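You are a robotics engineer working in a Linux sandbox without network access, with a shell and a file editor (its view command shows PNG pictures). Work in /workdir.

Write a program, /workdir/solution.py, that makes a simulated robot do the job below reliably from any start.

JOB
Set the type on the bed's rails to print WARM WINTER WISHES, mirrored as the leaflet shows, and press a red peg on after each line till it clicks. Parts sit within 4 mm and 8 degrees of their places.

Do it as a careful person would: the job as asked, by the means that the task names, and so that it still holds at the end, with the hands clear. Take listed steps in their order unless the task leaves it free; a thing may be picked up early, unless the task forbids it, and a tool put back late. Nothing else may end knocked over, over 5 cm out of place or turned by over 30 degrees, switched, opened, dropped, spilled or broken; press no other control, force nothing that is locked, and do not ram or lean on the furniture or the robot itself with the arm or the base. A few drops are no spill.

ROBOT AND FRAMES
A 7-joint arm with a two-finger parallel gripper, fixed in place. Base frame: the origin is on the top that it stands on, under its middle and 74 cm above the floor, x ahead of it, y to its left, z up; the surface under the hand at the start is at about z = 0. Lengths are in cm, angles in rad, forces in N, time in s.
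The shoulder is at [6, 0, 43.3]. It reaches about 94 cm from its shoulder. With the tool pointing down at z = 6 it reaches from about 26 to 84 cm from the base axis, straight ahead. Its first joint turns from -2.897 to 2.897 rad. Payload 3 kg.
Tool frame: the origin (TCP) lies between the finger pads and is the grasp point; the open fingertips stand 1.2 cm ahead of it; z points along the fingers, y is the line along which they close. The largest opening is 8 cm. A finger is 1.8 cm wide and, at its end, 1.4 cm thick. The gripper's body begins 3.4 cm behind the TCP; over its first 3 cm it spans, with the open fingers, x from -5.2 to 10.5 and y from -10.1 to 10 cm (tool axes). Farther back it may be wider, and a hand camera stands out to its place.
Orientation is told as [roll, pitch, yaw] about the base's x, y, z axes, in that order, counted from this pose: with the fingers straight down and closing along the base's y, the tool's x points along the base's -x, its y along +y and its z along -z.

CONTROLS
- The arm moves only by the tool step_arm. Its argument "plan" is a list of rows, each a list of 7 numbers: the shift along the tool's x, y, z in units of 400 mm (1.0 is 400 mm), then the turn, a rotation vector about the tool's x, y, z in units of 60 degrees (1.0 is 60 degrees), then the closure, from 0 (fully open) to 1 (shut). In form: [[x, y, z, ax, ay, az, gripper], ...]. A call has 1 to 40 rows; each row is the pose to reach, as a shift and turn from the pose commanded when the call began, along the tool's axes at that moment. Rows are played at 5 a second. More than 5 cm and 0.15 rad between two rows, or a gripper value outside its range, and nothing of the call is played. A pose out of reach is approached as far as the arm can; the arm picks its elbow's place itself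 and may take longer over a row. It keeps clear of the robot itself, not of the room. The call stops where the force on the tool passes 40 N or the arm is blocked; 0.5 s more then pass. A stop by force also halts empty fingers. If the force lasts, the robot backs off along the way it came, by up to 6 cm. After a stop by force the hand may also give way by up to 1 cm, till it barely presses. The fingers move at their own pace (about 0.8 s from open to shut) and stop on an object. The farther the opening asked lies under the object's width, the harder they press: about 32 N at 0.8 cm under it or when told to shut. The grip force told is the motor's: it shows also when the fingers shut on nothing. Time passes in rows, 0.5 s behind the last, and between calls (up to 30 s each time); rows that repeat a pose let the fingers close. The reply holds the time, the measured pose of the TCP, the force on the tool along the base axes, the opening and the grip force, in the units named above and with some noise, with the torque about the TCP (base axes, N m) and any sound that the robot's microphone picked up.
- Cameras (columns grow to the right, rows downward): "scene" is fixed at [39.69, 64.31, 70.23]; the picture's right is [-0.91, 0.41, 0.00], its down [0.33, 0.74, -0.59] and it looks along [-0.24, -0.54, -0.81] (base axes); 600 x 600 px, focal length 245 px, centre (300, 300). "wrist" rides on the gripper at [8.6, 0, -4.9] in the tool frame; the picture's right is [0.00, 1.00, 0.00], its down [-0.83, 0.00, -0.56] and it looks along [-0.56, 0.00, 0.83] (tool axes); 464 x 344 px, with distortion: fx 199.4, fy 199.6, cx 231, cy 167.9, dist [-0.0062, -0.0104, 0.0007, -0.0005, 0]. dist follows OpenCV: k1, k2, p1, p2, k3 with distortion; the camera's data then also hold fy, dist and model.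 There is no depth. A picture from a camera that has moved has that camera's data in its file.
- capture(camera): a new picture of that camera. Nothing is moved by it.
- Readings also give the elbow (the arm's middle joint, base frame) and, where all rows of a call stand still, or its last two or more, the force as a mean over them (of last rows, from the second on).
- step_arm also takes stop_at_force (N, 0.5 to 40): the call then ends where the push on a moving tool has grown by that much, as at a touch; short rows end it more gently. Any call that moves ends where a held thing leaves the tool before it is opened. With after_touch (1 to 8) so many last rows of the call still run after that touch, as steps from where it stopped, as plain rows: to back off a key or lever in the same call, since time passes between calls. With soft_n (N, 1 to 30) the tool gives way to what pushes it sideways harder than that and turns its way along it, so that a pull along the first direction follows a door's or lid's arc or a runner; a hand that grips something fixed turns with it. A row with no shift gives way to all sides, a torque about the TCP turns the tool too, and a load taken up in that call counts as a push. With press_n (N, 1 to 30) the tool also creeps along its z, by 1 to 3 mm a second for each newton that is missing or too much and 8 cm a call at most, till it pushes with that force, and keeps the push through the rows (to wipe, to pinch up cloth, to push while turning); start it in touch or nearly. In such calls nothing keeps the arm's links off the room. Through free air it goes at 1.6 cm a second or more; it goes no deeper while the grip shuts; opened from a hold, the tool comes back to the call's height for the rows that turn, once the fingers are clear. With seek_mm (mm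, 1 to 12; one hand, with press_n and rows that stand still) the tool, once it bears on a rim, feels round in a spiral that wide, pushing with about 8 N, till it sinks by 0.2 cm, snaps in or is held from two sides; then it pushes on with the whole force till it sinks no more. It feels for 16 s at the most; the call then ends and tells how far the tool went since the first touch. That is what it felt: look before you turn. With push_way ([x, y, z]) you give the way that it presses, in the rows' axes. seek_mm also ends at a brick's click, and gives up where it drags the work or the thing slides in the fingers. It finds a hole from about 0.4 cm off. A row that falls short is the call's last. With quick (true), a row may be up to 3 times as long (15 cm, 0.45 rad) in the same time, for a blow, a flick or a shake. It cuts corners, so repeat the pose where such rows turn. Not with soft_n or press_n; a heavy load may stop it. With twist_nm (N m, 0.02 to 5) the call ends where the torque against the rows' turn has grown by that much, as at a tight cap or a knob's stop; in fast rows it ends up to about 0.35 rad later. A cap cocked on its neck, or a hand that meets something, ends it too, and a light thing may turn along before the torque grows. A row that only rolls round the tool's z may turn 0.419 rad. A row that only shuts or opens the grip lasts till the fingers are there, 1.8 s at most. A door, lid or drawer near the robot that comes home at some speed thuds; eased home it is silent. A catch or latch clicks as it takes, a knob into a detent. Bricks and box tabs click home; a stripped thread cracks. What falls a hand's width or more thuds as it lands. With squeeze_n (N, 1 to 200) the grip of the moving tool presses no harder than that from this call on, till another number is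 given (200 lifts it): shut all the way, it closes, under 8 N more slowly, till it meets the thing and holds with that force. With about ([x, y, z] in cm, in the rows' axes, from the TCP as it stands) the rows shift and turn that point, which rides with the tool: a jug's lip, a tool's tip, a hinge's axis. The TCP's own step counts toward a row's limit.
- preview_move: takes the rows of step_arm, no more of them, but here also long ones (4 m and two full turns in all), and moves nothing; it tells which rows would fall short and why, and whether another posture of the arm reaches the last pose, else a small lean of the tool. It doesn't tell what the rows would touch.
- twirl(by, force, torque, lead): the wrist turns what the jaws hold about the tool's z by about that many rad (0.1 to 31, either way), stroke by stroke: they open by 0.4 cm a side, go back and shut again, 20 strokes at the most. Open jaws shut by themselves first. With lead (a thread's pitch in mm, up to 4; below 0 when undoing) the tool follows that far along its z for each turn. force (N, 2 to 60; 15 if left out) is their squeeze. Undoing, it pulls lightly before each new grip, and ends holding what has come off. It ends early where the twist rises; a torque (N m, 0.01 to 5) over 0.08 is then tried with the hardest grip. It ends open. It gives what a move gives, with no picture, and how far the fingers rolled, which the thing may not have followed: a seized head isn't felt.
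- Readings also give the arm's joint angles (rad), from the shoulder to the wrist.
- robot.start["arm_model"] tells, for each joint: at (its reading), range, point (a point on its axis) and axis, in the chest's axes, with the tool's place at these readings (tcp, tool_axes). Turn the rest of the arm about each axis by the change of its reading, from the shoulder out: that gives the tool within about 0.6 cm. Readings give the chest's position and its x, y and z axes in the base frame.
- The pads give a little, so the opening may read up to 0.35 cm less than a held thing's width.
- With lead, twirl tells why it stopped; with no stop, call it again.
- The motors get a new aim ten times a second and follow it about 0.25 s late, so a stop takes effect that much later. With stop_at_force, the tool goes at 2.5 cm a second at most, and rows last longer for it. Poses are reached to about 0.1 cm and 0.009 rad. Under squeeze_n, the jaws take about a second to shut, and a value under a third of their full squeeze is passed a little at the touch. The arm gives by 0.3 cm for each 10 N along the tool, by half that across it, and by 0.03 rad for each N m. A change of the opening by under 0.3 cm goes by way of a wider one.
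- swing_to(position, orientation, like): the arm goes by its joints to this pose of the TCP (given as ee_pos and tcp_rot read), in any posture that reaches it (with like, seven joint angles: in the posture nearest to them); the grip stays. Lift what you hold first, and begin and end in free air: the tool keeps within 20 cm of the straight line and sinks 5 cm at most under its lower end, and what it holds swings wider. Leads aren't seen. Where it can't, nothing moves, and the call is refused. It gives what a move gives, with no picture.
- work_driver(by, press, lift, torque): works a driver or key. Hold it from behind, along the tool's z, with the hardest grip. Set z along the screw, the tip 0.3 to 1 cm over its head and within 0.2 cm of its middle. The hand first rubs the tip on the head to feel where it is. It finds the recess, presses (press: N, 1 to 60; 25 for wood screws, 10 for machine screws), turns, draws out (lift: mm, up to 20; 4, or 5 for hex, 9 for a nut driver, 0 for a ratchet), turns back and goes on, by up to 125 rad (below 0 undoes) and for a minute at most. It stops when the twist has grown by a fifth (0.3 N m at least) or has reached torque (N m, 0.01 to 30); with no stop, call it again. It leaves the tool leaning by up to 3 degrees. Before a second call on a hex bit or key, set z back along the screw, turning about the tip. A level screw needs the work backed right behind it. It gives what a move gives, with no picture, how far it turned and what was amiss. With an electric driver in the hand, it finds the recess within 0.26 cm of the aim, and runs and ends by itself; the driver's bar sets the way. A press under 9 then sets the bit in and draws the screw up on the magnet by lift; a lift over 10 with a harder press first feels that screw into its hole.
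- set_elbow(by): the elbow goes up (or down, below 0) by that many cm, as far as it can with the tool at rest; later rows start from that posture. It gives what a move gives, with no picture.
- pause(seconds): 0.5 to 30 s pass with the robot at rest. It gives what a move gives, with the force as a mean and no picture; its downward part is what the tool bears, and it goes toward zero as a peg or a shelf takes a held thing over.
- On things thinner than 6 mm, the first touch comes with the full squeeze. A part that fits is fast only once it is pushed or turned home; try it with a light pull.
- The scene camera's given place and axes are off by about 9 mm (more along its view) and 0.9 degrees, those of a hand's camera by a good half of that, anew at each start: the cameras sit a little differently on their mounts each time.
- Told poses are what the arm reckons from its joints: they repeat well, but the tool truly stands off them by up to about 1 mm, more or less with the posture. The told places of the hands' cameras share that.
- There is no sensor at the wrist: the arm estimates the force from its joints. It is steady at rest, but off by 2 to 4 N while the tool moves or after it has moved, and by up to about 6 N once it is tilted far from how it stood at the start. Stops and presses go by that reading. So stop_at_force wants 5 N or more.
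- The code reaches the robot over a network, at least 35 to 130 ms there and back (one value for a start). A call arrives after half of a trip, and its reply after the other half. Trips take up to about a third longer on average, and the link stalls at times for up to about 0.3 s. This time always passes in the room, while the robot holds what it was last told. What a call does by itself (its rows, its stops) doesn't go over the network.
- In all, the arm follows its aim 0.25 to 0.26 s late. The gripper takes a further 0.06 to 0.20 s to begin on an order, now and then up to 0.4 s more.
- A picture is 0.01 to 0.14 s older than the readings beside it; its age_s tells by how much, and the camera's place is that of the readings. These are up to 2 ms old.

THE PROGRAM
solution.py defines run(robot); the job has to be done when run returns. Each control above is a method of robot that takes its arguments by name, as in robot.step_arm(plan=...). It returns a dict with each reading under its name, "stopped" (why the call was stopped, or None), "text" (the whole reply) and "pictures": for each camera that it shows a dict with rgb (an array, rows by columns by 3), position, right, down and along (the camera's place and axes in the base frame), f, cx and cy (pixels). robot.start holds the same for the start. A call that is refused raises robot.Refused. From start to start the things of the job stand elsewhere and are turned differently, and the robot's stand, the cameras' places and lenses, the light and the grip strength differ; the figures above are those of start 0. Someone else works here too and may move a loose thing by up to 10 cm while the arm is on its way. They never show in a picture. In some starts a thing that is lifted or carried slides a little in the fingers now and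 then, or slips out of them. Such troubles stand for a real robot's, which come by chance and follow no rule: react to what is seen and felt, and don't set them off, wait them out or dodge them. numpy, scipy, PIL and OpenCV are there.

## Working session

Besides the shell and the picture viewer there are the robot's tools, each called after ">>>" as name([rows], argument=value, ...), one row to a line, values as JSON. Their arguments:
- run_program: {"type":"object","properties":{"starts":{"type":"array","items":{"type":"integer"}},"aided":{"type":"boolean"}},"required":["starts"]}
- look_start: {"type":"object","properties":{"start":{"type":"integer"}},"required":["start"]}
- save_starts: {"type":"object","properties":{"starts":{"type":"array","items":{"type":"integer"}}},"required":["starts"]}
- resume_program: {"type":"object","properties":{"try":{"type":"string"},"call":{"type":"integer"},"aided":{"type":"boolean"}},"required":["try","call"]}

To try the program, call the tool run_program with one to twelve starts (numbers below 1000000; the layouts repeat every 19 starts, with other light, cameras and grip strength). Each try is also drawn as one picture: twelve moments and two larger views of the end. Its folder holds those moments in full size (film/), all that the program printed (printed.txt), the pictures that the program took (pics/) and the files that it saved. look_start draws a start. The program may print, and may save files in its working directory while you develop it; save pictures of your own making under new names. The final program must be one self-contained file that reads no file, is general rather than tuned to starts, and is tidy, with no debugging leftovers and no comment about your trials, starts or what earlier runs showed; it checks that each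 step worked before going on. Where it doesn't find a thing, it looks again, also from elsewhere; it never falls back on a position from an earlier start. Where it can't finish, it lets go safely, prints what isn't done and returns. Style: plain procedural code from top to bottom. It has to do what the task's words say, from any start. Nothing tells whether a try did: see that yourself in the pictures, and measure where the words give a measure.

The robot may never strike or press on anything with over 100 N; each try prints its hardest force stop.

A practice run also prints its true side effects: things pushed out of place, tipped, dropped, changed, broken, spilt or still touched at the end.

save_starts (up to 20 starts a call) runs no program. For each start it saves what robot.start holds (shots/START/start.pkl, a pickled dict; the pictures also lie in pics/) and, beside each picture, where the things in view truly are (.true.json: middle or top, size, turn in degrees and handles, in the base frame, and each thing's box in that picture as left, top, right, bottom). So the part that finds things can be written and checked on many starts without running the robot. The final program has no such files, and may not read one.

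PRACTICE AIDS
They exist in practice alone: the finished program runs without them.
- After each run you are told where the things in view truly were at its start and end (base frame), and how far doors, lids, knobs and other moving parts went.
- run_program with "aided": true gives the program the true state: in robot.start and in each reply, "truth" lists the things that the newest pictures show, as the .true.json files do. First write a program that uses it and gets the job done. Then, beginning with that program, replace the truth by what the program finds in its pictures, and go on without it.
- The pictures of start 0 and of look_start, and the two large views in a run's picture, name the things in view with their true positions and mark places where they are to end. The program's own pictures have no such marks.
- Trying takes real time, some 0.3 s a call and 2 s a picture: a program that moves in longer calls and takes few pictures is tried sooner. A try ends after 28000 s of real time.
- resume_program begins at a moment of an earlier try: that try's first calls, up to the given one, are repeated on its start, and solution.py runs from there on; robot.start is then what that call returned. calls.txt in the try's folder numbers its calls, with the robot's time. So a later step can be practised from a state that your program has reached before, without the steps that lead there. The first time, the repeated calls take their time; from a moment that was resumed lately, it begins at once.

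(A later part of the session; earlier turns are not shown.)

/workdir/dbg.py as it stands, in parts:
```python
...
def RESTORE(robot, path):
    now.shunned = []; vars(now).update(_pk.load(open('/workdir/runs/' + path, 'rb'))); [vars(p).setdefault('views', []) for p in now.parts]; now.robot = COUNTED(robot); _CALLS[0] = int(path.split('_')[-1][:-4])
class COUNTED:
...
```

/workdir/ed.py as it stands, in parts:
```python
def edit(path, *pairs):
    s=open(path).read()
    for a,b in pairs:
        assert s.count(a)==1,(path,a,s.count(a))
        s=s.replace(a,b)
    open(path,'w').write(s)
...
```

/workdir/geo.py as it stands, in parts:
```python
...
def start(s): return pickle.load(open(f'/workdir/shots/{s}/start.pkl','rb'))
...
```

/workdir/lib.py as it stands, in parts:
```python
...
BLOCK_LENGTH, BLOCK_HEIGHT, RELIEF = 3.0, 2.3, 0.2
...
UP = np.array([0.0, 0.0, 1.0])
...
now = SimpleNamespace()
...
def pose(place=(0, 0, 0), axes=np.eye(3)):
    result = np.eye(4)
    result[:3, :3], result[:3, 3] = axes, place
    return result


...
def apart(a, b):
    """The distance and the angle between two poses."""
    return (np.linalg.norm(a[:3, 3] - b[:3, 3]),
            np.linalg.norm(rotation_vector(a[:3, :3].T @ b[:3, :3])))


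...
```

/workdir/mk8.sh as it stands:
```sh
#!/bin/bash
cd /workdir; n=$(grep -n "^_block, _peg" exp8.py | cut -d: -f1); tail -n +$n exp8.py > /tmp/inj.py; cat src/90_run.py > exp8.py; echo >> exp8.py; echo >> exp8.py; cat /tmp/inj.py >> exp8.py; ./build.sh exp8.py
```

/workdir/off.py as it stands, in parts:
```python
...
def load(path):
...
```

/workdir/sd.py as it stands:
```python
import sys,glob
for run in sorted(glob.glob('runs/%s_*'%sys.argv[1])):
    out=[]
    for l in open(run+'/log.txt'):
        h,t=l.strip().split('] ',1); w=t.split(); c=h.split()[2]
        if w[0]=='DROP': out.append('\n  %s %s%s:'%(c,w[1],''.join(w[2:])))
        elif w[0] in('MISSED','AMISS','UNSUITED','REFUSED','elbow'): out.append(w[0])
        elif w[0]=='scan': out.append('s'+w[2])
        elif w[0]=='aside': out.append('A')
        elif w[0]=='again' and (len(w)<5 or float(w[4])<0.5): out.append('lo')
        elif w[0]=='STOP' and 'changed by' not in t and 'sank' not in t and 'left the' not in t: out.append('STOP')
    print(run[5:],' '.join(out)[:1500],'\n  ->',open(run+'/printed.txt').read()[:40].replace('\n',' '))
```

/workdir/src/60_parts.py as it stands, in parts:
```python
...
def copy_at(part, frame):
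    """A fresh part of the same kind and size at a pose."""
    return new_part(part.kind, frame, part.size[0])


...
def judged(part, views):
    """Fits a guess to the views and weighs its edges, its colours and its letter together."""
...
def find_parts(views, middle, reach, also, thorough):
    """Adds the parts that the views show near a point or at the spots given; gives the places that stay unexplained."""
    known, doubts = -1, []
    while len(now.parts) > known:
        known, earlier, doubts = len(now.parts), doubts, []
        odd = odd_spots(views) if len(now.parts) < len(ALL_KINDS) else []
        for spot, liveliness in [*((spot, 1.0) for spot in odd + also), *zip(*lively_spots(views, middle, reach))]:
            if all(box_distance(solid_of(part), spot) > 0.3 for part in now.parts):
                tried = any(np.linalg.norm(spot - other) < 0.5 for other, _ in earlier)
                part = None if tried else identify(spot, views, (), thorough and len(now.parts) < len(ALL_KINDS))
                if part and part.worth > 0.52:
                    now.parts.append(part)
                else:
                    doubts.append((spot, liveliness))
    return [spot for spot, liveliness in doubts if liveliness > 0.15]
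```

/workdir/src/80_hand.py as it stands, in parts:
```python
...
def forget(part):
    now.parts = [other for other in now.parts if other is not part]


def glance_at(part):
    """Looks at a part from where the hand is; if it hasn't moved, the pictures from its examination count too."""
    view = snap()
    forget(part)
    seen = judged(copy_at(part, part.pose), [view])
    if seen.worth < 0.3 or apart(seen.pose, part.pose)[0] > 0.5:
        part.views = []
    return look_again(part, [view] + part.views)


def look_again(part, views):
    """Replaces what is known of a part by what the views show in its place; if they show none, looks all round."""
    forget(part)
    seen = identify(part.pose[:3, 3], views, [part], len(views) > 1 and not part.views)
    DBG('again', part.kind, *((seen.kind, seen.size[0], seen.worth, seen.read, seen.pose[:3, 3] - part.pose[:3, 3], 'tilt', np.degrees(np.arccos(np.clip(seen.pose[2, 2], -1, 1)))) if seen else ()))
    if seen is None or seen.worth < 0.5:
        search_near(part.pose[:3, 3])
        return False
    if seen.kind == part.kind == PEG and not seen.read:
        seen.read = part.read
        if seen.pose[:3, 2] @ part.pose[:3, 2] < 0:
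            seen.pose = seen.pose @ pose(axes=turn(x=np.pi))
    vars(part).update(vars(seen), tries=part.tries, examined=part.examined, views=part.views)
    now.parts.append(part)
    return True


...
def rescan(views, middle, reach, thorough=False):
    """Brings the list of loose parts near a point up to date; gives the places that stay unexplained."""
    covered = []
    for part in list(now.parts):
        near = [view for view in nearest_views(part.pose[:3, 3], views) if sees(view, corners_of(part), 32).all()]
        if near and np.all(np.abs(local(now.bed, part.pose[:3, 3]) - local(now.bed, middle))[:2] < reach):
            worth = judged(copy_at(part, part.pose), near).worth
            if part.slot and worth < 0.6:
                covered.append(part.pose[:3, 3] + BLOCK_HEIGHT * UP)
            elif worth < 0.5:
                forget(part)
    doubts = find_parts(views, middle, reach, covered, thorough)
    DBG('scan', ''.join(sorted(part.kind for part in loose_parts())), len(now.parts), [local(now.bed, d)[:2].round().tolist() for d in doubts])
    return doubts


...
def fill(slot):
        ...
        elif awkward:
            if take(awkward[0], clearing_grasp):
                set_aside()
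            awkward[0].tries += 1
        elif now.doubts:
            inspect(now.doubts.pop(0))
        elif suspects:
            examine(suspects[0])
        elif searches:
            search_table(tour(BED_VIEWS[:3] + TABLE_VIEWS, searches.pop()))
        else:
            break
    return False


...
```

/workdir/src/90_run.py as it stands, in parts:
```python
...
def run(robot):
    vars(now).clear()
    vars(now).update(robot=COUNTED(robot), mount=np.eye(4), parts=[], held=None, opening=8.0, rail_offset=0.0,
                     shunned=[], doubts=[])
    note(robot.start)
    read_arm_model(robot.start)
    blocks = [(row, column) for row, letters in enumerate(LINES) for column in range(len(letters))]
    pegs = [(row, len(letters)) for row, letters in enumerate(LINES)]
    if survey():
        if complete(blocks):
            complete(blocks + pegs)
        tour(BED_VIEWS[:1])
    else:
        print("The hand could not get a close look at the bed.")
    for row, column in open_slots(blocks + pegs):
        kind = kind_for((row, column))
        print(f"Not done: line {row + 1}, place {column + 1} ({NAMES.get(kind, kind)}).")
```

>>> run_program(starts=[101,102,104,105,106,108,109,110,112,113])

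```text
start 101: the program ran to its end; ended at 875 s after 572 calls; force stops 0; side effects: none; picture: runs/032_start101/film.png
truly, at the start (base frame, cm): letter w block middle [21.7, 72.1, 1.2], turned -43.0 degrees; letter a block middle [45.7, 49.0, 1.1], turned -125.0 degrees; letter r block middle [24.1, 60.4, 2.1], turned -44.0 degrees; letter m block middle [39.4, -6.4, 1.8], turned 30.0 degrees; snowflake block middle [25.8, 12.0, 2.1], turned -85.0 degrees; letter w block middle [35.1, 41.0, 2.1], turned -178.0 degrees; letter i block middle [34.0, -5.3, 2.1], turned 85.0 degrees; letter n block middle [34.7, 58.8, 2.1], turned -37.0 degrees; letter t block middle [35.7, 35.5, 2.1], turned 39.0 degrees; letter e block middle [40.1, 16.7, 2.1], turned 63.0 degrees; letter r block middle [11.0, 39.1, 1.2], turned -138.0 degrees; letter w block middle [42.0, 10.8, 2.1], turned -51.0 degrees; letter i block middle [25.3, 65.9, 1.2], turned 95.0 degrees; letter s block middle [40.0, 2.3, 2.1], turned 104.0 degrees; letter h block middle [21.3, 7.1, 2.1], turned 79.0 degrees; letter e block middle [39.1, 22.8, 2.1], turned -178.0 degrees
truly, at the end (base frame, cm): letter w block middle [29.4, 23.1, 3.2], turned -90.0 degrees; letter a block middle [29.4, 25.7, 3.2], turned -90.0 degrees; letter r block middle [24.6, 33.3, 3.2], turned -90.0 degrees; letter m block middle [29.4, 30.1, 3.2], turned -90.0 degrees; snowflake block middle [29.4, 32.7, 3.2], turned 90.0 degrees; letter w block middle [24.5, 23.0, 3.2], turned -90.0 degrees; letter i block middle [19.7, 25.2, 3.2], turned -90.0 degrees; letter n block middle [24.6, 26.8, 3.2], turned 90.0 degrees; letter t block middle [24.6, 29.0, 3.2], turned -90.0 degrees; letter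 e block middle [19.7, 31.0, 3.2], turned -90.0 degrees; letter r block middle [29.4, 27.9, 3.2], turned -90.0 degrees; letter w block middle [19.7, 23.0, 3.2], turned -90.0 degrees; letter i block middle [24.6, 25.1, 3.2], turned 90.0 degrees; letter s block middle [19.7, 26.9, 3.2], turned -90.0 degrees; letter h block middle [19.7, 29.0, 3.2], turned -90.0 degrees; letter e block middle [24.6, 31.1, 3.2], turned -90.0 degrees

start 102: the program ran to its end; ended at 828 s after 538 calls; force stops 0; side effects: none; picture: runs/032_start102/film.png
truly, at the start (base frame, cm): letter w block middle [1.6, 58.3, 1.2], turned 158.0 degrees; letter a block middle [42.2, 57.7, 2.1], turned -179.0 degrees; letter r block middle [16.1, 57.0, 2.1], turned 101.0 degrees; letter m block middle [43.7, 27.8, 1.8], turned 38.0 degrees; snowflake block middle [27.1, 3.1, 1.7], turned 162.0 degrees; letter w block middle [43.9, 35.8, 1.8], turned 14.0 degrees; letter i block middle [32.3, 23.8, 2.1], turned 92.0 degrees; letter n block middle [27.6, 68.5, 2.1], turned 148.0 degrees; letter t block middle [33.2, 58.9, 2.1], turned 0.0 degrees; letter e block middle [40.8, 7.5, 2.1], turned 106.0 degrees; letter r block middle [39.3, 76.5, 1.2], turned -82.0 degrees; letter w block middle [37.7, 16.5, 2.1], turned -25.0 degrees; letter i block middle [24.8, 52.8, 2.1], turned 112.0 degrees; letter s block middle [44.2, 13.8, 1.7], turned -132.0 degrees; letter h block middle [7.6, 34.6, 1.2], turned -24.0 degrees; letter e block middle [38.2, 47.9, 2.1], turned -10.0 degrees
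truly, at the end (base frame, cm): letter w block middle [29.3, 33.1, 3.2], turned -90.0 degrees; letter a block middle [29.3, 35.8, 3.2], turned -90.0 degrees; letter r block middle [29.3, 37.9, 3.2], turned -90.0 degrees; letter m block middle [29.3, 40.2, 3.2], turned -90.0 degrees; snowflake block middle [29.3, 42.7, 3.2], turned -90.0 degrees; letter w block middle [19.7, 33.0, 3.2], turned -90.0 degrees; letter i block middle [19.7, 35.2, 3.2], turned 90.0 degrees; letter n block middle [24.5, 36.8, 3.2], turned 90.0 degrees; letter t block middle [24.5, 39.0, 3.2], turned -90.0 degrees; letter e block middle [24.5, 41.2, 3.2], turned -90.0 degrees; letter r block middle [24.5, 43.2, 3.2], turned -90.0 degrees; letter w block middle [24.5, 33.0, 3.2], turned -90.0 degrees; letter i block middle [24.5, 35.1, 3.2], turned 90.0 degrees; letter s block middle [19.7, 43.1, 3.2], turned -90.0 degrees; letter h block middle [19.6, 39.0, 3.2], turned -90.0 degrees; letter e block middle [19.7, 41.0, 3.2], turned -90.0 degrees
A part slipped out of the fingers; looking for it.

start 104: the program ran to its end; ended at 796 s after 531 calls; force stops 0; side effects: none; picture: runs/032_start104/film.png
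truly, at the start (base frame, cm): letter w block middle [50.2, 44.8, 1.2], turned 15.0 degrees; letter a block middle [70.5, 15.8, 2.1], turned -61.0 degrees; letter r block middle [66.9, 26.6, 2.1], turned -15.0 degrees; letter m block middle [21.5, -13.9, 2.1], turned 40.0 degrees; snowflake block middle [63.9, 8.3, 2.1], turned -139.0 degrees; letter w block middle [39.8, -19.5, 2.1], turned -84.0 degrees; letter i block middle [31.2, -8.7, 2.1], turned 154.0 degrees; letter n block middle [64.7, 43.5, 1.2], turned -96.0 degrees; letter t block middle [61.5, 39.2, 2.1], turned -135.0 degrees; letter e block middle [24.3, -18.8, 1.8], turned 114.0 degrees; letter r block middle [74.3, 22.8, 2.1], turned 34.0 degrees; letter w block middle [47.4, -10.2, 2.1], turned 4.0 degrees; letter i block middle [71.6, 27.5, 2.1], turned 39.0 degrees; letter s block middle [49.0, -2.9, 2.1], turned 157.0 degrees; letter h block middle [39.5, -10.8, 2.1], turned 105.0 degrees; letter e block middle [65.3, 32.8, 2.1], turned -93.0 degrees
truly, at the end (base frame, cm): letter w block middle [40.6, 5.9, 3.2], turned -135.0 degrees; letter a block middle [45.9, 4.5, 3.2], turned -135.0 degrees; letter r block middle [47.5, 6.0, 3.2], turned -135.0 degrees; letter m block middle [49.0, 7.6, 3.2], turned -135.0 degrees; snowflake block middle [50.8, 9.4, 3.2], turned -135.0 degrees; letter w block middle [37.2, 9.4, 3.2], turned -135.0 degrees; letter i block middle [38.8, 10.9, 3.2], turned -135.0 degrees; letter n block middle [43.3, 8.6, 3.2], turned -135.0 degrees; letter t block middle [44.9, 10.2, 3.2], turned -135.0 degrees; letter e block middle [42.9, 15.1, 3.2], turned -135.0 degrees; letter r block middle [47.9, 13.2, 3.2], turned -134.0 degrees; letter w block middle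 [44.0, 2.7, 3.2], turned -135.0 degrees; letter i block middle [42.1, 7.5, 3.2], turned 45.0 degrees; letter s block middle [40.0, 12.2, 3.2], turned -135.0 degrees; letter h block middle [41.4, 13.7, 3.2], turned -135.0 degrees; letter e block middle [46.4, 11.7, 3.2], turned -135.0 degrees
A part slipped out of the fingers; looking for it.

start 105: the program ran to its end; ended at 931 s after 575 calls; force stops 0; side effects: none; picture: runs/032_start105/film.png
truly, at the start (base frame, cm): letter w block middle [40.7, 37.7, 1.2], turned 98.0 degrees; letter a block middle [63.9, 35.1, 2.1], turned 52.0 degrees; letter r block middle [58.5, 38.7, 2.1], turned 78.0 degrees; letter m block middle [43.3, -6.7, 2.1], turned 138.0 degrees; snowflake block middle [46.1, -2.6, 2.1], turned 172.0 degrees; letter w block middle [25.8, 0.5, 2.1], turned -53.0 degrees; letter i block middle [27.4, -15.5, 1.7], turned 154.0 degrees; letter n block middle [54.2, 33.5, 2.1], turned -73.0 degrees; letter t block middle [67.8, 24.7, 2.1], turned -31.0 degrees; letter e block middle [36.3, 0.8, 2.1], turned 79.0 degrees; letter r block middle [59.7, 48.7, 1.1], turned 134.0 degrees; letter w block middle [64.1, 11.1, 2.1], turned -149.0 degrees; letter i block middle [75.8, 31.2, 2.1], turned -8.0 degrees; letter s block middle [57.7, 1.3, 1.1], turned -57.0 degrees; letter h block middle [24.7, -7.0, 2.1], turned -88.0 degrees; letter e block middle [77.2, 24.8, 2.1], turned -91.0 degrees
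truly, at the end (base frame, cm): letter w block middle [44.0, 9.7, 3.2], turned -135.0 degrees; letter a block middle [45.9, 11.5, 3.2], turned -135.0 degrees; letter r block middle [47.5, 13.1, 3.2], turned -135.0 degrees; letter m block middle [49.1, 14.7, 3.2], turned -135.0 degrees; snowflake block middle [51.0, 16.5, 3.2], turned -135.0 degrees; letter w block middle [37.2, 16.4, 3.2], turned -135.0 degrees; letter i block middle [38.7, 18.0, 3.2], turned -135.0 degrees; letter n block middle [43.3, 15.7, 3.2], turned -135.0 degrees; letter t block middle [44.9, 17.3, 3.2], turned -135.0 degrees; letter e block middle [46.4, 18.8, 3.2], turned -135.0 degrees; letter r block middle [47.9, 20.3, 3.2], turned -135.0 degrees; letter w block middle [40.6, 13.0, 3.2], turned -135.0 degrees; letter i block middle [42.1, 14.5, 3.2], turned -135.0 degrees; letter s block middle [44.3, 23.6, 3.2], turned -135.0 degrees; letter h block middle [41.5, 20.7, 3.2], turned -135.0 degrees; letter e block middle [42.9, 22.1, 3.2], turned -135.0 degrees

start 106: the program ran to its end; ended at 743 s after 488 calls; force stops 0; side effects: none; picture: runs/032_start106/film.png
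truly, at the start (base frame, cm): letter w block middle [25.0, 67.6, 2.1], turned 177.0 degrees; letter a block middle [35.6, 43.2, 2.1], turned -9.0 degrees; letter r block middle [12.7, 69.0, 1.1], turned -17.0 degrees; letter m block middle [37.2, 10.0, 2.1], turned -1.0 degrees; snowflake block middle [7.1, 33.9, 1.2], turned -33.0 degrees; letter w block middle [37.8, 2.3, 1.6], turned -119.0 degrees; letter i block middle [27.4, 1.2, 1.2], turned -28.0 degrees; letter n block middle [26.9, 61.5, 2.1], turned 108.0 degrees; letter t block middle [38.7, 54.6, 2.1], turned 120.0 degrees; letter e block middle [41.2, 18.0, 2.1], turned 39.0 degrees; letter r block middle [19.3, 72.4, 2.1], turned 96.0 degrees; letter w block middle [33.0, 1.7, 1.2], turned 177.0 degrees; letter i block middle [29.9, 68.9, 2.1], turned -172.0 degrees; letter s block middle [25.4, 9.5, 2.1], turned 96.0 degrees; letter h block middle [35.6, 34.7, 2.1], turned -37.0 degrees; letter e block middle [26.8, 75.8, 1.2], turned -25.0 degrees
truly, at the end (base frame, cm): letter w block middle [29.3, 33.1, 3.2], turned -89.0 degrees; letter a block middle [29.3, 35.8, 3.2], turned -90.0 degrees; letter r block middle [24.5, 43.1, 3.2], turned -90.0 degrees; letter m block middle [29.3, 40.2, 3.2], turned -90.0 degrees; snowflake block middle [29.3, 42.7, 3.2], turned -90.0 degrees; letter w block middle [19.7, 33.0, 3.2], turned -90.0 degrees; letter i block middle [19.7, 35.2, 3.2], turned 90.0 degrees; letter n block middle [24.5, 36.8, 3.2], turned 90.0 degrees; letter t block middle [24.5, 39.0, 3.2], turned -90.0 degrees; letter e block middle [24.5, 41.1, 3.2], turned -90.0 degrees; letter r block middle [29.3, 37.9, 3.2], turned -90.0 degrees; letter w block middle [24.5, 32.9,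 3.2], turned -90.0 degrees; letter i block middle [24.5, 35.1, 3.2], turned -90.0 degrees; letter s block middle [19.7, 36.9, 3.2], turned -90.0 degrees; letter h block middle [19.7, 39.0, 3.2], turned -90.0 degrees; letter e block middle [19.7, 40.9, 3.2], turned -90.0 degrees

start 108: the program ran to its end; ended at 879 s after 595 calls; force stops 0; side effects: none; picture: runs/032_start108/film.png
truly, at the start (base frame, cm): letter w block middle [12.9, 74.1, 1.2], turned 117.0 degrees; letter a block middle [46.6, 47.6, 1.1], turned 20.0 degrees; letter r block middle [30.6, 75.3, 2.1], turned -35.0 degrees; letter m block middle [37.5, 17.2, 2.1], turned 74.0 degrees; snowflake block middle [37.8, 9.6, 2.1], turned -165.0 degrees; letter w block middle [37.4, 47.2, 2.1], turned 47.0 degrees; letter i block middle [32.9, 3.0, 1.2], turned 159.0 degrees; letter n block middle [39.5, 59.9, 2.1], turned -91.0 degrees; letter t block middle [8.1, 34.9, 1.2], turned 113.0 degrees; letter e block middle [22.5, 13.7, 2.1], turned 94.0 degrees; letter r block middle [8.1, 47.4, 1.2], turned -176.0 degrees; letter w block middle [22.0, 5.6, 1.2], turned 155.0 degrees; letter i block middle [44.2, 56.5, 1.2], turned -164.0 degrees; letter s block middle [23.1, 22.1, 2.1], turned 102.0 degrees; letter h block middle [29.9, 9.8, 2.1], turned 65.0 degrees; letter e block middle [12.6, 60.1, 1.2], turned 74.0 degrees
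truly, at the end (base frame, cm): letter w block middle [24.5, 37.9, 3.2], turned -90.0 degrees; letter a block middle [29.3, 40.7, 3.2], turned -90.0 degrees; letter r block middle [24.5, 48.3, 3.2], turned -90.0 degrees; letter m block middle [29.3, 45.1, 3.2], turned -90.0 degrees; snowflake block middle [29.3, 47.7, 3.2], turned -90.0 degrees; letter w block middle [29.3, 38.1, 3.2], turned -90.0 degrees; letter i block middle [24.5, 40.0, 3.2], turned -90.0 degrees; letter n block middle [24.5, 41.7, 3.2], turned 90.0 degrees; letter t block middle [24.5, 43.9, 3.2], turned -90.0 degrees; letter e block middle [19.6, 46.1, 3.2], turned -90.0 degrees; letter r block middle [29.3, 42.9, 3.2], turned -90.0 degrees; letter w block middle [19.7, 38.0, 3.2], turned -90.0 degrees; letter i block middle [19.7, 40.1, 3.2], turned 90.0 degrees; letter s block middle [19.6, 41.9, 3.2], turned -90.0 degrees; letter h block middle [19.7, 44.0, 3.2], turned -90.0 degrees; letter e block middle [24.5, 46.2, 3.2], turned -90.0 degrees

start 109: the program ran to its end; ended at 947 s after 614 calls; force stops 0; side effects: none; picture: runs/032_start109/film.png
truly, at the start (base frame, cm): letter w block middle [33.2, 58.1, 2.1], turned 124.0 degrees; letter a block middle [16.6, 73.0, 1.2], turned 100.0 degrees; letter r block middle [22.1, 55.3, 2.1], turned 74.0 degrees; letter m block middle [45.5, 29.3, 1.2], turned 2.0 degrees; snowflake block middle [41.1, 12.1, 2.1], turned -132.0 degrees; letter w block middle [38.0, 32.6, 2.1], turned 2.0 degrees; letter i block middle [6.1, 32.4, 1.2], turned 134.0 degrees; letter n block middle [42.6, 46.0, 2.1], turned -44.0 degrees; letter t block middle [41.0, 56.9, 2.1], turned -106.0 degrees; letter e block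 middle [28.3, 6.3, 2.1], turned 41.0 degrees; letter r block middle [5.6, 39.2, 1.2], turned -178.0 degrees; letter w block middle [6.6, 25.4, 1.2], turned 158.0 degrees; letter i block middle [10.6, 36.4, 1.2], turned -173.0 degrees; letter s block middle [35.2, 7.4, 2.1], turned -175.0 degrees; letter h block middle [22.0, 11.5, 2.1], turned -122.0 degrees; letter e block middle [8.5, 44.8, 1.2], turned -51.0 degrees
truly, at the end (base frame, cm): letter w block middle [29.3, 28.1, 3.2], turned -90.0 degrees; letter a block middle [29.3, 30.7, 3.2], turned -90.0 degrees; letter r block middle [29.3, 32.9, 3.2], turned -90.0 degrees; letter m block middle [29.3, 35.1, 3.2], turned -90.0 degrees; snowflake block middle [29.3, 37.8, 3.2], turned 90.0 degrees; letter w block middle [24.5, 27.9, 3.2], turned -90.0 degrees; letter i block middle [24.5, 30.1, 3.2], turned 90.0 degrees; letter n block middle [24.5, 31.7, 3.2], turned 90.0 degrees; letter t block middle [24.5, 33.9, 3.2], turned -90.0 degrees; letter e block middle [19.6, 35.9, 3.2], turned -90.0 degrees; letter r block middle [24.5, 38.1, 3.2], turned -90.0 degrees; letter w block middle [19.7, 28.0, 3.2], turned -90.0 degrees; letter i block middle [19.7, 30.1, 3.2], turned -90.0 degrees; letter s block middle [19.6, 31.9, 3.2], turned -90.0 degrees; letter h block middle [19.6, 34.0, 3.2], turned -90.0 degrees; letter e block middle [24.5, 36.1, 3.2], turned -90.0 degrees

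start 110: the program ran to its end; ended at 761 s after 520 calls; force stops 0; side effects: none; picture: runs/032_start110/film.png
truly, at the start (base frame, cm): letter w block middle [72.7, -13.4, 1.6], turned -95.0 degrees; letter a block middle [79.9, -23.1, 1.2], turned -107.0 degrees; letter r block middle [71.6, -20.0, 2.1], turned -118.0 degrees; letter m block middle [14.0, -22.3, 2.1], turned 21.0 degrees; snowflake block middle [20.8, -28.1, 2.1], turned -141.0 degrees; letter i block middle [10.5, -39.9, 2.1], turned 39.0 degrees; letter n block middle [65.7, -41.9, 2.1], turned -45.0 degrees; letter t block middle [66.3, -16.8, 2.1], turned -170.0 degrees; letter e block middle [38.5, -13.4, 1.2], turned -78.0 degrees; letter r block middle [80.5, -17.9, 1.2], turned -11.0 degrees; letter w block middle [45.8, -43.7, 1.8], turned 10.0 degrees; letter i block middle [81.2, -38.1, 1.2], turned 30.0 degrees; letter s block middle [5.7, -35.8, 1.2], turned 169.0 degrees; letter h block middle [46.1, -6.6, 1.2], turned 67.0 degrees; letter e block middle [65.4, -36.1, 2.1], turned -5.0 degrees; letter s block middle [20.6, -44.3, 1.2], turned 86.0 degrees
truly, at the end (base frame, cm): letter w block middle [38.1, -29.4, 3.2], turned 180.0 degrees; letter a block middle [40.8, -29.3, 3.2], turned 180.0 degrees; letter r block middle [43.0, -29.3, 3.2], turned 180.0 degrees; letter m block middle [45.2, -29.3, 3.2], turned 180.0 degrees; snowflake block middle [47.9, -29.3, 3.2], turned -180.0 degrees; letter w block middle [38.1, -19.7, 3.2], turned -180.0 degrees; letter i block middle [40.1, -24.5, 3.2], turned -180.0 degrees; letter n block middle [41.8, -24.5, 3.2], turned -180.0 degrees; letter t block middle [44.0, -24.5, 3.2], turned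 -180.0 degrees; letter e block middle [46.0, -19.7, 3.2], turned 180.0 degrees; letter r block middle [48.2, -24.5, 3.2], turned 180.0 degrees; letter w block middle [38.0, -24.6, 3.2], turned -180.0 degrees; letter i block middle [40.2, -19.7, 3.2], turned -180.0 degrees; letter s block middle [42.0, -19.7, 3.2], turned -180.0 degrees; letter h block middle [44.0, -19.7, 3.2], turned 180.0 degrees; letter e block middle [46.2, -24.5, 3.2], turned -180.0 degrees
A part slipped out of the fingers; looking for it.

start 112: the program ran to its end; ended at 833 s after 543 calls; force stops 0; side effects: none; picture: runs/032_start112/film.png
truly, at the start (base frame, cm): letter w block middle [50.7, 35.0, 1.2], turned 148.0 degrees; letter a block middle [52.5, 40.7, 1.2], turned 39.0 degrees; letter r block middle [67.8, 26.2, 1.2], turned -20.0 degrees; letter m block middle [30.6, -22.1, 2.1], turned -157.0 degrees; snowflake block middle [26.4, -28.9, 2.1], turned -18.0 degrees; letter w block middle [32.8, -27.0, 2.1], turned -60.0 degrees; letter i block middle [40.2, -16.1, 2.1], turned -32.0 degrees; letter n block middle [59.1, 17.7, 2.1], turned -153.0 degrees; letter t block middle [40.1, 32.6, 1.2], turned -91.0 degrees; letter e block middle [32.1, -33.0, 1.0], turned -38.0 degrees; letter r block middle [64.1, 11.9, 2.1], turned -148.0 degrees; letter w block middle [33.8, 15.3, 1.6], turned 74.0 degrees; letter i block middle [45.9, 24.0, 2.1], turned 30.0 degrees; letter s block middle [46.9, -15.1, 1.8], turned -102.0 degrees; letter h block middle [49.1, -3.3, 2.1], turned -124.0 degrees; letter e block middle [52.1, -7.3, 2.1], turned -59.0 degrees
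truly, at the end (base frame, cm): letter w block middle [33.5, -1.1, 3.2], turned -135.0 degrees; letter a block middle [38.9, -2.5, 3.2], turned -135.0 degrees; letter r block middle [40.9, 6.2, 3.2], turned -135.0 degrees; letter m block middle [42.0, 0.5, 3.2], turned -135.0 degrees; snowflake block middle [43.8, 2.3, 3.2], turned -135.0 degrees; letter w block middle [37.1, -4.4, 3.2], turned -135.0 degrees; letter i block middle [31.7, 3.9, 3.2], turned -135.0 degrees; letter n block middle [36.3, 1.6, 3.2], turned -135.0 degrees; letter t block middle [37.8, 3.2, 3.2], turned -135.0 degrees; letter e block middle [35.8, 8.0, 3.2], turned -135.0 degrees; letter r block middle [40.5, -1.0, 3.2], turned -135.0 degrees; letter w block middle [30.2, 2.3, 3.2], turned -135.0 degrees; letter i block middle [35.0, 0.5, 3.2], turned 45.0 degrees; letter s block middle [37.3, 9.5, 3.2], turned -135.0 degrees; letter h block middle [34.4, 6.6, 3.2], turned -135.0 degrees; letter e block middle [39.4, 4.7, 3.2], turned -135.0 degrees

start 113: the program ran to its end; ended at 884 s after 581 calls; force stops 0; side effects: none; picture: runs/032_start113/film.png
truly, at the start (base frame, cm): letter w block middle [69.7, 23.2, 2.1], turned 96.0 degrees; letter a block middle [66.9, 42.4, 2.1], turned -180.0 degrees; letter r block middle [76.5, 37.0, 1.2], turned 123.0 degrees; letter m block middle [25.5, 2.7, 2.1], turned 51.0 degrees; snowflake block middle [37.9, 27.0, 1.2], turned 28.0 degrees; letter w block middle [23.1, -5.0, 2.1], turned -52.0 degrees; letter i block middle [20.6, -12.5, 1.2], turned 131.0 degrees; letter n block middle [64.9, 13.4, 2.1], turned -23.0 degrees; letter t block middle [80.3, 23.4, 1.2], turned -84.0 degrees; letter e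 block middle [40.7, -11.5, 2.1], turned -59.0 degrees; letter r block middle [53.0, 48.7, 1.2], turned 124.0 degrees; letter w block middle [28.6, -13.7, 2.1], turned -169.0 degrees; letter i block middle [62.0, 39.8, 2.1], turned -15.0 degrees; letter s block middle [57.6, 0.5, 1.1], turned 150.0 degrees; letter h block middle [45.7, -7.5, 2.1], turned -72.0 degrees; letter e block middle [57.6, 41.4, 2.1], turned 157.0 degrees
truly, at the end (base frame, cm): letter w block middle [44.2, 9.7, 3.2], turned -135.0 degrees; letter a block middle [46.0, 11.6, 3.2], turned -135.0 degrees; letter r block middle [47.9, 20.2, 3.2], turned -135.0 degrees; letter m block middle [49.1, 14.7, 3.2], turned -135.0 degrees; snowflake block middle [50.9, 16.5, 3.2], turned -135.0 degrees; letter w block middle [37.3, 16.5, 3.2], turned -135.0 degrees; letter i block middle [38.8, 18.0, 3.2], turned -135.0 degrees; letter n block middle [43.4, 15.7, 3.2], turned 45.0 degrees; letter t block middle [44.9, 17.3, 3.2], turned -135.0 degrees; letter e block middle [42.9, 22.1, 3.2], turned -134.0 degrees; letter r block middle [47.5, 13.1, 3.2], turned -135.0 degrees; letter w block middle [40.6, 13.0, 3.2], turned -135.0 degrees; letter i block middle [42.2, 14.5, 3.2], turned 45.0 degrees; letter s block middle [44.3, 23.6, 3.2], turned -134.0 degrees; letter h block middle [41.5, 20.7, 3.2], turned -135.0 degrees; letter e block middle [46.4, 18.8, 3.2], turned -135.0 degrees
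```

```bash
cd /workdir && export OMP_NUM_THREADS=1 && cat fin.py && python3 fin.py 032 && python3 sd.py 032 | grep -v -- '->' | cut -c1-160; grep -c snap runs/032_*/log.txt | tr '\n' ' '; ls runs/032_start101 | grep -v state; ls runs/032_start101/film; ls runs/032_start101/pics | tail -3
```

```text
from off import *
# final look of each run: the bed from the last views
ims=[]
for run in sorted(glob.glob('runs/%s_*'%sys.argv[1])):
    v=load(run)[-1]; restore(v); im=rect(v,now.bed@pose((0,0,4.3)),19,15,0.07)[0][:,:,::-1]
    im=np.clip(im*(200/max(np.percentile(im,97),40)),0,255).astype(np.uint8).copy(); cv2.putText(im,run[14:],(3,14),0,0.5,(0,255,255),1); ims.append(im)
n=min(5,len(ims))
while len(ims)%n: ims.append(0*ims[0])
cv2.imwrite('a.png',np.vstack([np.hstack(ims[k:k+n]) for k in range(0,len(ims),n)]))
032_start101 s20 A A A A A A A 
032_start102 s20 A A A s20 A A A 
032_start104 s20 A s20 A A s20 A 
032_start105 s20 A A lo s20 A A elbow A A A A 
032_start106 s20 A A A 
032_start108 s20 A A A A A A A A 
032_start109 s20 lo s20 A lo s20 lo s20 lo s20 A UNSUITED A s20 A A A A A 
032_start110 s20 A A s20 A A A 
032_start112 s20 A A A A A 
032_start113 s20 A A A A A A A A A 
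runs/032_start101/log.txt:3 runs/032_start102/log.txt:3 runs/032_start104/log.txt:3 runs/032_start105/log.txt:3 runs/032_start106/log.txt:3 runs/032_start108/log.txt:3 runs/032_start109/log.txt:3 runs/032_start110/log.txt:3 runs/032_start112/log.txt:3 runs/032_start113/log.txt:3 calls.txt
film
film.png
log.txt
pics
printed.txt
solution.py
views.pkl
00_0s.png
01_25s.png
02_73s.png
03_108s.png
04_170s.png
05_211s.png
06_293s.png
07_364s.png
08_504s.png
09_628s.png
10_816s.png
11_875s.png
620_wrist.png
622_wrist.json
622_wrist.png
```

View /workdir/a.png

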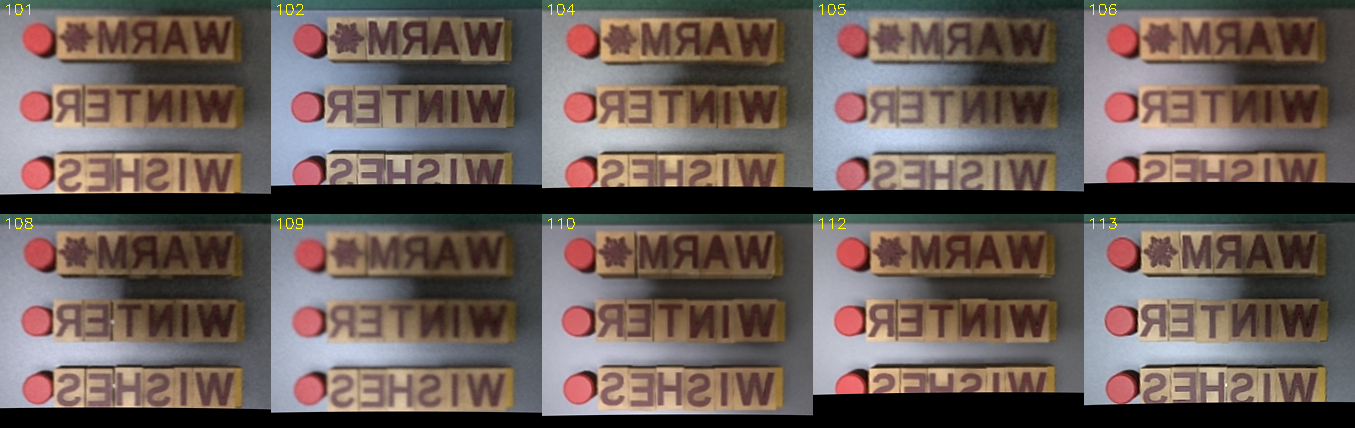

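```bash
cd /workdir && grep -v "travel\|down\|slid\|placed" runs/032_start109/log.txt | awk '{k=$5} (k=="again" && ($9<0.6||NF<9)) || k=="scan" || k=="UNSUITED" || k=="aside" || (k=="grip" && $7<0.3) || k=="MISSED"' | cut -c1-170 | head -50; grep -B8 -A3 UNSUITED runs/032_start109/log.txt | cut -c1-190
```

```text
[63 34 c33 v17] scan *?AEEHIINRRSSTWWWooo 20 []
[220 140 c98 v29] again ? ? 2.0 0.52 0.0 [0.17, 0.09, -0.2] tilt 90.12
[232 152 c100 v30] again ? ? 2.0 0.44 0.0 [0.01, -0.0, 0.0] tilt 90.11
[238 158 c104 v32] scan *?EEHIINRSSTWWooo 20 []
[256 167 c110 v35] again ? ? 2.2 0.59 0.0 [-0.05, -0.04, 0.09] tilt 89.87
[267 178 c112 v36] again ? ? 2.2 0.57 0.0 [-0.01, 0.01, -0.0] tilt 89.77
[278 186 c117 v37] aside [-20.01, -13.94, 1.89] 0.95 90.0
[298 197 c125 v39] again ? ? 2.0 0.55 0.0 [0.01, 0.3, -0.2] tilt 90.06
[317 205 c131 v42] again ? M 2.32 0.51 0.68 [0.03, -0.12, 0.15] tilt 90.07
[326 216 c133 v43] again M M 2.32 0.47 0.83 [-0.01, 0.02, -0.0] tilt 89.95
[332 223 c137 v45] scan *?EEHIINRSSTWWooo 20 []
[349 231 c143 v48] again ? M 2.32 0.4 0.74 [0.08, -0.01, 0.16] tilt 89.95
[361 245 c147 v50] scan *?EEHIINRSSTWWooo 20 []
[378 253 c153 v53] again ? M 2.32 0.45 0.76 [0.07, 0.06, 0.16] tilt 89.96
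[388 266 c157 v55] scan *?EEHIINRSSTWWooo 20 []
[406 274 c163 v58] again ? M 2.32 0.52 0.79 [0.06, 0.05, 0.16] tilt 89.93
[414 285 c165 v59] again M M 2.32 0.57 0.91 [-0.02, 0.0, -0.0] tilt 89.85
[423 292 c170 v60] aside [-20.31, -14.61, 2.03] 50.58 22.92
[603 436 c267 v76] UNSUITED [[1.0, 0.0, -0.0, -0.2], [0.0, -1.0, -0.0, 0.01], [-0.0, 0.0, -1.0, 0.88], [0.0, 0.0, 0.0, 1.0]]
[604 436 c268 v77] aside [-19.8, -14.13, 2.04] 0.85 0.0
[621 450 c279 v81] scan EEHINRSSTWooo 20 []
[750 559 c358 v95] aside [-6.93, -14.01, 2.62] 42.8 0.0
[813 607 c390 v102] aside [-6.12, -14.05, 2.07] 8.6 0.0
[908 691 c446 v112] aside [-7.94, -19.36, 1.87] 34.4 0.0
[965 732 c477 v119] aside [15.89, 12.33, 2.58] 25.11 0.0
[1035 790 c515 v126] aside [15.82, 12.35, 3.06] 25.14 0.0
[579 412 c254 v74] CHECK ('fill', (1, 2), 'N')
[579 412 c254 v74] travel 0 0.43 123
[587 423 c259 v75] again N N 2.04 0.8 0.92 [-0.03, 0.04, 0.0] tilt 0.19
[587 423 c259 v75] travel 0 0.69 7
[591 428 c262 v75] shut 2.91 3.0 0.06 0.44 [-2.6, 0.4, -1.6]
[593 429 c263 v75] travel 0 1.8 59
[599 434 c265 v75] travel 0 0.89 17
[603 436 c267 v76] grip N 0.54 [-0.29, 0.01, -0.05] [-0.02, 0.1, 0.03] 2.91
[603 436 c267 v76] UNSUITED [[1.0, 0.0, -0.0, -0.2], [0.0, -1.0, -0.0, 0.01], [-0.0, 0.0, -1.0, 0.88], [0.0, 0.0, 0.0, 1.0]]
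[604 436 c268 v77] grip N 0.57 [-0.03, -0.01, 0.02] [-0.07, 0.75, 0.01] 2.91
[604 436 c268 v77] aside [-19.8, -14.13, 2.04] 0.85 0.0
[604 436 c268 v77] travel 2 1.07 22
```

```bash
cd /workdir && cat > t50.py <<'E'
import glob,re,numpy as np
W=[]
for run in sorted(glob.glob('runs/0[123][0-9]_*')):
    if run[5:8] not in ('019','021','024','031','032'): continue
    for l in open(run+'/log.txt'):
        w=l.split()
        if len(w)>4 and w[4]=='again':
            if len(w)<9: print(run[5:],w[2],'none'); continue
            d=np.linalg.norm(eval(re.search(r'\[[-0-9., e]*\] tilt',l)[0][:-5]))
            W.append(float(w[8]))
            if float(w[8])<0.52: print(run[5:],w[2],w[3],*w[5:10],'d %.1f'%d,'tilt',w[-1])
print(len(W),np.percentile(W,[1,2,5,10,50]))
E
python3 t50.py
```

```text
019_start88 c160 v41] ? ? 3.0 0.25 0.0 d 1.8 tilt 90.01
021_start22 c126 v35] ? ? 2.4 0.49 0.0 d 0.1 tilt 90.28
021_start22 c288 v66] R ? 3.0 0.14 0.0 d 1.8 tilt 0.21
021_start26 c330 v70] I I 1.31 0.0 0.0 d 0.3 tilt 0.0
021_start26 c443 v91] ? S 2.18 0.49 0.87 d 1.1 tilt 20.65
021_start30 c137 v37] ? ? 3.0 0.49 0.0 d 0.0 tilt 89.76
021_start32 c60 v22] ? I 1.31 0.44 0.72 d 1.3 tilt 0.03
024_start28 c852 v213] o o 2.16 0.44 True d 0.3 tilt 48.8
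024_start53 c230 v66] ? ? 3.0 0.5 0.0 d 1.1 tilt 89.77
024_start53 c360 v99] ? ? 2.0 0.43 0.0 d 1.8 tilt 89.96
024_start53 c695 v185] ? ? 2.0 0.41 0.0 d 0.9 tilt 88.12
024_start53 c706 v190] ? ? 3.0 0.5 0.0 d 0.5 tilt 136.0
024_start53 c708 v191] ? ? 3.0 0.51 0.0 d 0.0 tilt 136.28
024_start53 c722 v195] ? W 3.02 0.51 0.87 d 1.8 tilt 0.23
024_start53 c724 v196] W ? 3.0 0.35 0.0 d 1.6 tilt 89.9
024_start53 c734 v201] ? W 3.02 0.49 0.59 d 0.0 tilt 90.01
024_start53 c899 v239] ? ? 2.4 0.51 0.0 d 0.2 tilt 89.99
031_start12 c210 v50] ? ? 1.3 0.34 0.0 d 1.1 tilt 179.97
031_start263 c99 v29] ? T 2.35 0.48 0.57 d 0.1 tilt 89.68
031_start263 c206 v55] I ? 1.3 0.21 0.0 d 1.5 tilt 179.98
031_start96 c78 v24] R ? 3.0 0.16 0.0 d 1.2 tilt 90.01
032_start105 c213 v50] T T 2.35 0.0 0.0 d 0.1 tilt 0.07
032_start108 c493 v105] ? S 2.18 0.51 0.45 d 0.6 tilt 90.02
032_start109 c100 v30] ? ? 2.0 0.44 0.0 d 0.0 tilt 90.11
032_start109 c131 v42] ? M 2.32 0.51 0.68 d 0.2 tilt 90.07
032_start109 c133 v43] M M 2.32 0.47 0.83 d 0.0 tilt 89.95
032_start109 c143 v48] ? M 2.32 0.4 0.74 d 0.2 tilt 89.95
032_start109 c153 v53] ? M 2.32 0.45 0.76 d 0.2 tilt 89.96
1523 [0.4722 0.52   0.61   0.69   0.95  ]
```

```bash
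cd /workdir && cp -r src old/src_032 && python3 - <<'E'
from ed import *
edit('src/80_hand.py', ('''def glance_at(part):''','''def confirms(seen, part):
    """Whether a new fit can be trusted; it takes less where the part is found just where it was."""
    return seen.worth > (0.38 if apart(seen.pose, part.pose)[0] < 0.4 else 0.5)


def glance_at(part):'''),
('if seen is None or seen.worth < 0.5:','if seen is None or not confirms(seen, part):'),
('''            worth = judged(copy_at(part, part.pose), near).worth
            if part.slot and worth < 0.6:
                covered.append(part.pose[:3, 3] + BLOCK_HEIGHT * UP)
            elif worth < 0.5:
                forget(part)''','''            seen = judged(copy_at(part, part.pose), near)
            if part.slot and seen.worth < 0.6:
                covered.append(part.pose[:3, 3] + BLOCK_HEIGHT * UP)
            elif not confirms(seen, part):
                forget(part)'''),
('''        elif searches:
''','''        elif searches:
            now.least_worth = 0.45
'''))
edit('src/60_parts.py', ('if part and part.worth > 0.52:','if part and part.worth > now.least_worth:'))
edit('src/90_run.py', ('shunned=[], doubts=[])','shunned=[], doubts=[], least_worth=0.52)'))
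edit('dbg.py', ('now.shunned = [];','now.shunned = []; now.least_worth = 0.52;'))
E
cat exp8.py mk8.sh; ./build.sh
```

```text
# ---------------------------------------------------------------- the job

def survey():
    """Finds the bed, the leaflet and the parts; tells whether the bed was found."""
    first = [make_view(now.robot.start["pictures"][name], name == "wrist") for name in ("scene", "wrist")]
    for view in first: SAVE(view)
    far = first[:1]
    for swerve in (0.0, 0.6, -0.6):
        score, now.bed = find_mat(far)
        DBG('mat', score)
        now.leaflet = now.bed @ pose((*LEAFLET_FOOT, 0), turn(x=np.pi / 2 - LEAFLET_LEAN))
        views = tour(BED_VIEWS, swerve)
        if views and calibrate(views):
            views += tour(TABLE_VIEWS)
            calibrate(views)
            find_leaflet(views)
            learn_wood(views)
            search_table(views)
            return True
        now.mount = np.eye(4)
        far = views + [snap("scene")]
    return False


def run(robot):
    vars(now).clear()
    vars(now).update(robot=COUNTED(robot), mount=np.eye(4), parts=[], held=None, opening=8.0, rail_offset=0.0, shunned=[])
    note(robot.start)
    read_arm_model(robot.start)
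    blocks = [(row, column) for row, letters in enumerate(LINES) for column in range(len(letters))]
    pegs = [(row, len(letters)) for row, letters in enumerate(LINES)]
    if survey():
        if complete(blocks):
            complete(blocks + pegs)
        tour(BED_VIEWS[:1])
    else:
        print("The hand could not get a close look at the bed.")
    for row, column in open_slots(blocks + pegs):
        print(f"Not done: line {row + 1}, place {column + 1} ({kind_for((row, column))}).")


_block, _peg, _done = seat_block, seat_peg, set()
_rng = [None]
def _drop(goal):
    if _rng[0] is None: _rng[0] = np.random.default_rng(int(abs(now.robot.start['ee_pos'][0] * 100)))
    r = _rng[0]; key = tuple(goal[:3, 3].round(0))
    if key in _done or r.random() > 0.55:
        _done.add(key); return False
    _done.add(key)
    mode = r.random()
    t = r.uniform(0, 0.5)
    offset = (-0.35 - 6.6 * t, -4 * t, 3.4) if mode < 0.5 else (-0.35, 0, r.uniform(1.3, 3.4)) if mode < 0.8 else (r.uniform(-1, 3), r.uniform(-1, 4), 3.6)
    play(line(now.tool, held_by(goal, *offset)))
    DBG('DROP', now.held.kind, np.array(offset))
    play([now.tool], now.reply['gripper_width'] + 0.8); play([now.tool], 0.0)
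    return True
def seat_block(goal, back):
    return False if _drop(goal) else _block(goal, back)
def seat_peg(goal):
    return False if _drop(goal) else _peg(goal)
#!/bin/bash
cd /workdir; n=$(grep -n "^_block, _peg" exp8.py | cut -d: -f1); tail -n +$n exp8.py > /tmp/inj.py; cat src/90_run.py > exp8.py; echo >> exp8.py; echo >> exp8.py; cat /tmp/inj.py >> exp8.py; ./build.sh exp8.py
```

```bash
cd /workdir && cat > t51.py <<'E'
import pickle,glob,numpy as np,cv2
def sharp(rgb):
    g=rgb.astype(np.float32).mean(2)
    def gr(s):
        b=cv2.GaussianBlur(g,(0,0),s); return np.hypot(cv2.Sobel(b,5,1,0),cv2.Sobel(b,5,0,1))
    a,c=gr(0.6),gr(2.0); m=(c>np.percentile(c,97))&(a==cv2.dilate(a,np.ones((3,3))))
    return np.median(a[m]/c[m]), g.mean(), np.median(np.abs(g-cv2.GaussianBlur(g,(0,0),1)))
out=[]
for f in glob.glob('shots/*/start.pkl'):
    s=pickle.load(open(f,'rb')); out.append((*np.round(sharp(s['pictures']['wrist']['rgb']),2).tolist(),int(f.split('/')[1])))
print('blurry',sorted(out)[:8]); print('dark',sorted(out,key=lambda o:o[1])[:4]); print('bright',sorted(out,key=lambda o:-o[1])[:4]);print('grain',sorted(out,key=lambda o:-o[2])[:4])
for n in (109,106,105,102):
    f=open('runs/032_start%d/views.pkl'%n,'rb'); pickle.load(f); print(n,np.round(sharp(pickle.load(f)['rgb']),2))
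E
python3 t51.py
```

```text
blurry [(1.8600000143051147, 135.36000061035156, 0.6700000166893005, 205), (1.8799999952316284, 101.33000183105469, 0.8100000023841858, 234), (1.8899999856948853, 122.1500015258789, 1.409999966621399, 218), (1.8899999856948853, 124.5999984741211, 0.6200000047683716, 373), (1.899999976158142, 128.9600067138672, 1.100000023841858, 280), (1.909999966621399, 115.56999969482422, 1.1399999856948853, 3), (1.940000057220459, 109.41000366210938, 1.2400000095367432, 263), (2.0, 103.0999984741211, 0.47999998927116394, 335)]
dark [(2.5399999618530273, 89.4800033569336, 0.550000011920929, 164), (2.369999885559082, 92.77999877929688, 0.6100000143051147, 126), (2.1700000762939453, 94.83000183105469, 1.0499999523162842, 214), (2.25, 95.7300033569336, 1.2899999618530273, 10)]
bright [(2.3499999046325684, 160.97000122070312, 0.6600000262260437, 207), (2.2100000381469727, 147.07000732421875, 1.5099999904632568, 506), (2.2799999713897705, 146.02000427246094, 0.6600000262260437, 236), (2.009999990463257, 144.61000061035156, 1.5800000429153442, 15)]
grain [(2.190000057220459, 116.1500015258789, 1.600000023841858, 200), (2.009999990463257, 144.61000061035156, 1.5800000429153442, 15), (2.2799999713897705, 144.0500030517578, 1.559999942779541, 449), (2.4000000953674316, 119.12999725341797, 1.5299999713897705, 315)]
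109 [  1.95 112.98   0.82]
106 [  2.06 116.67   0.99]
105 [  1.9  111.41   1.32]
102 [  2.49 137.38   0.98]
```

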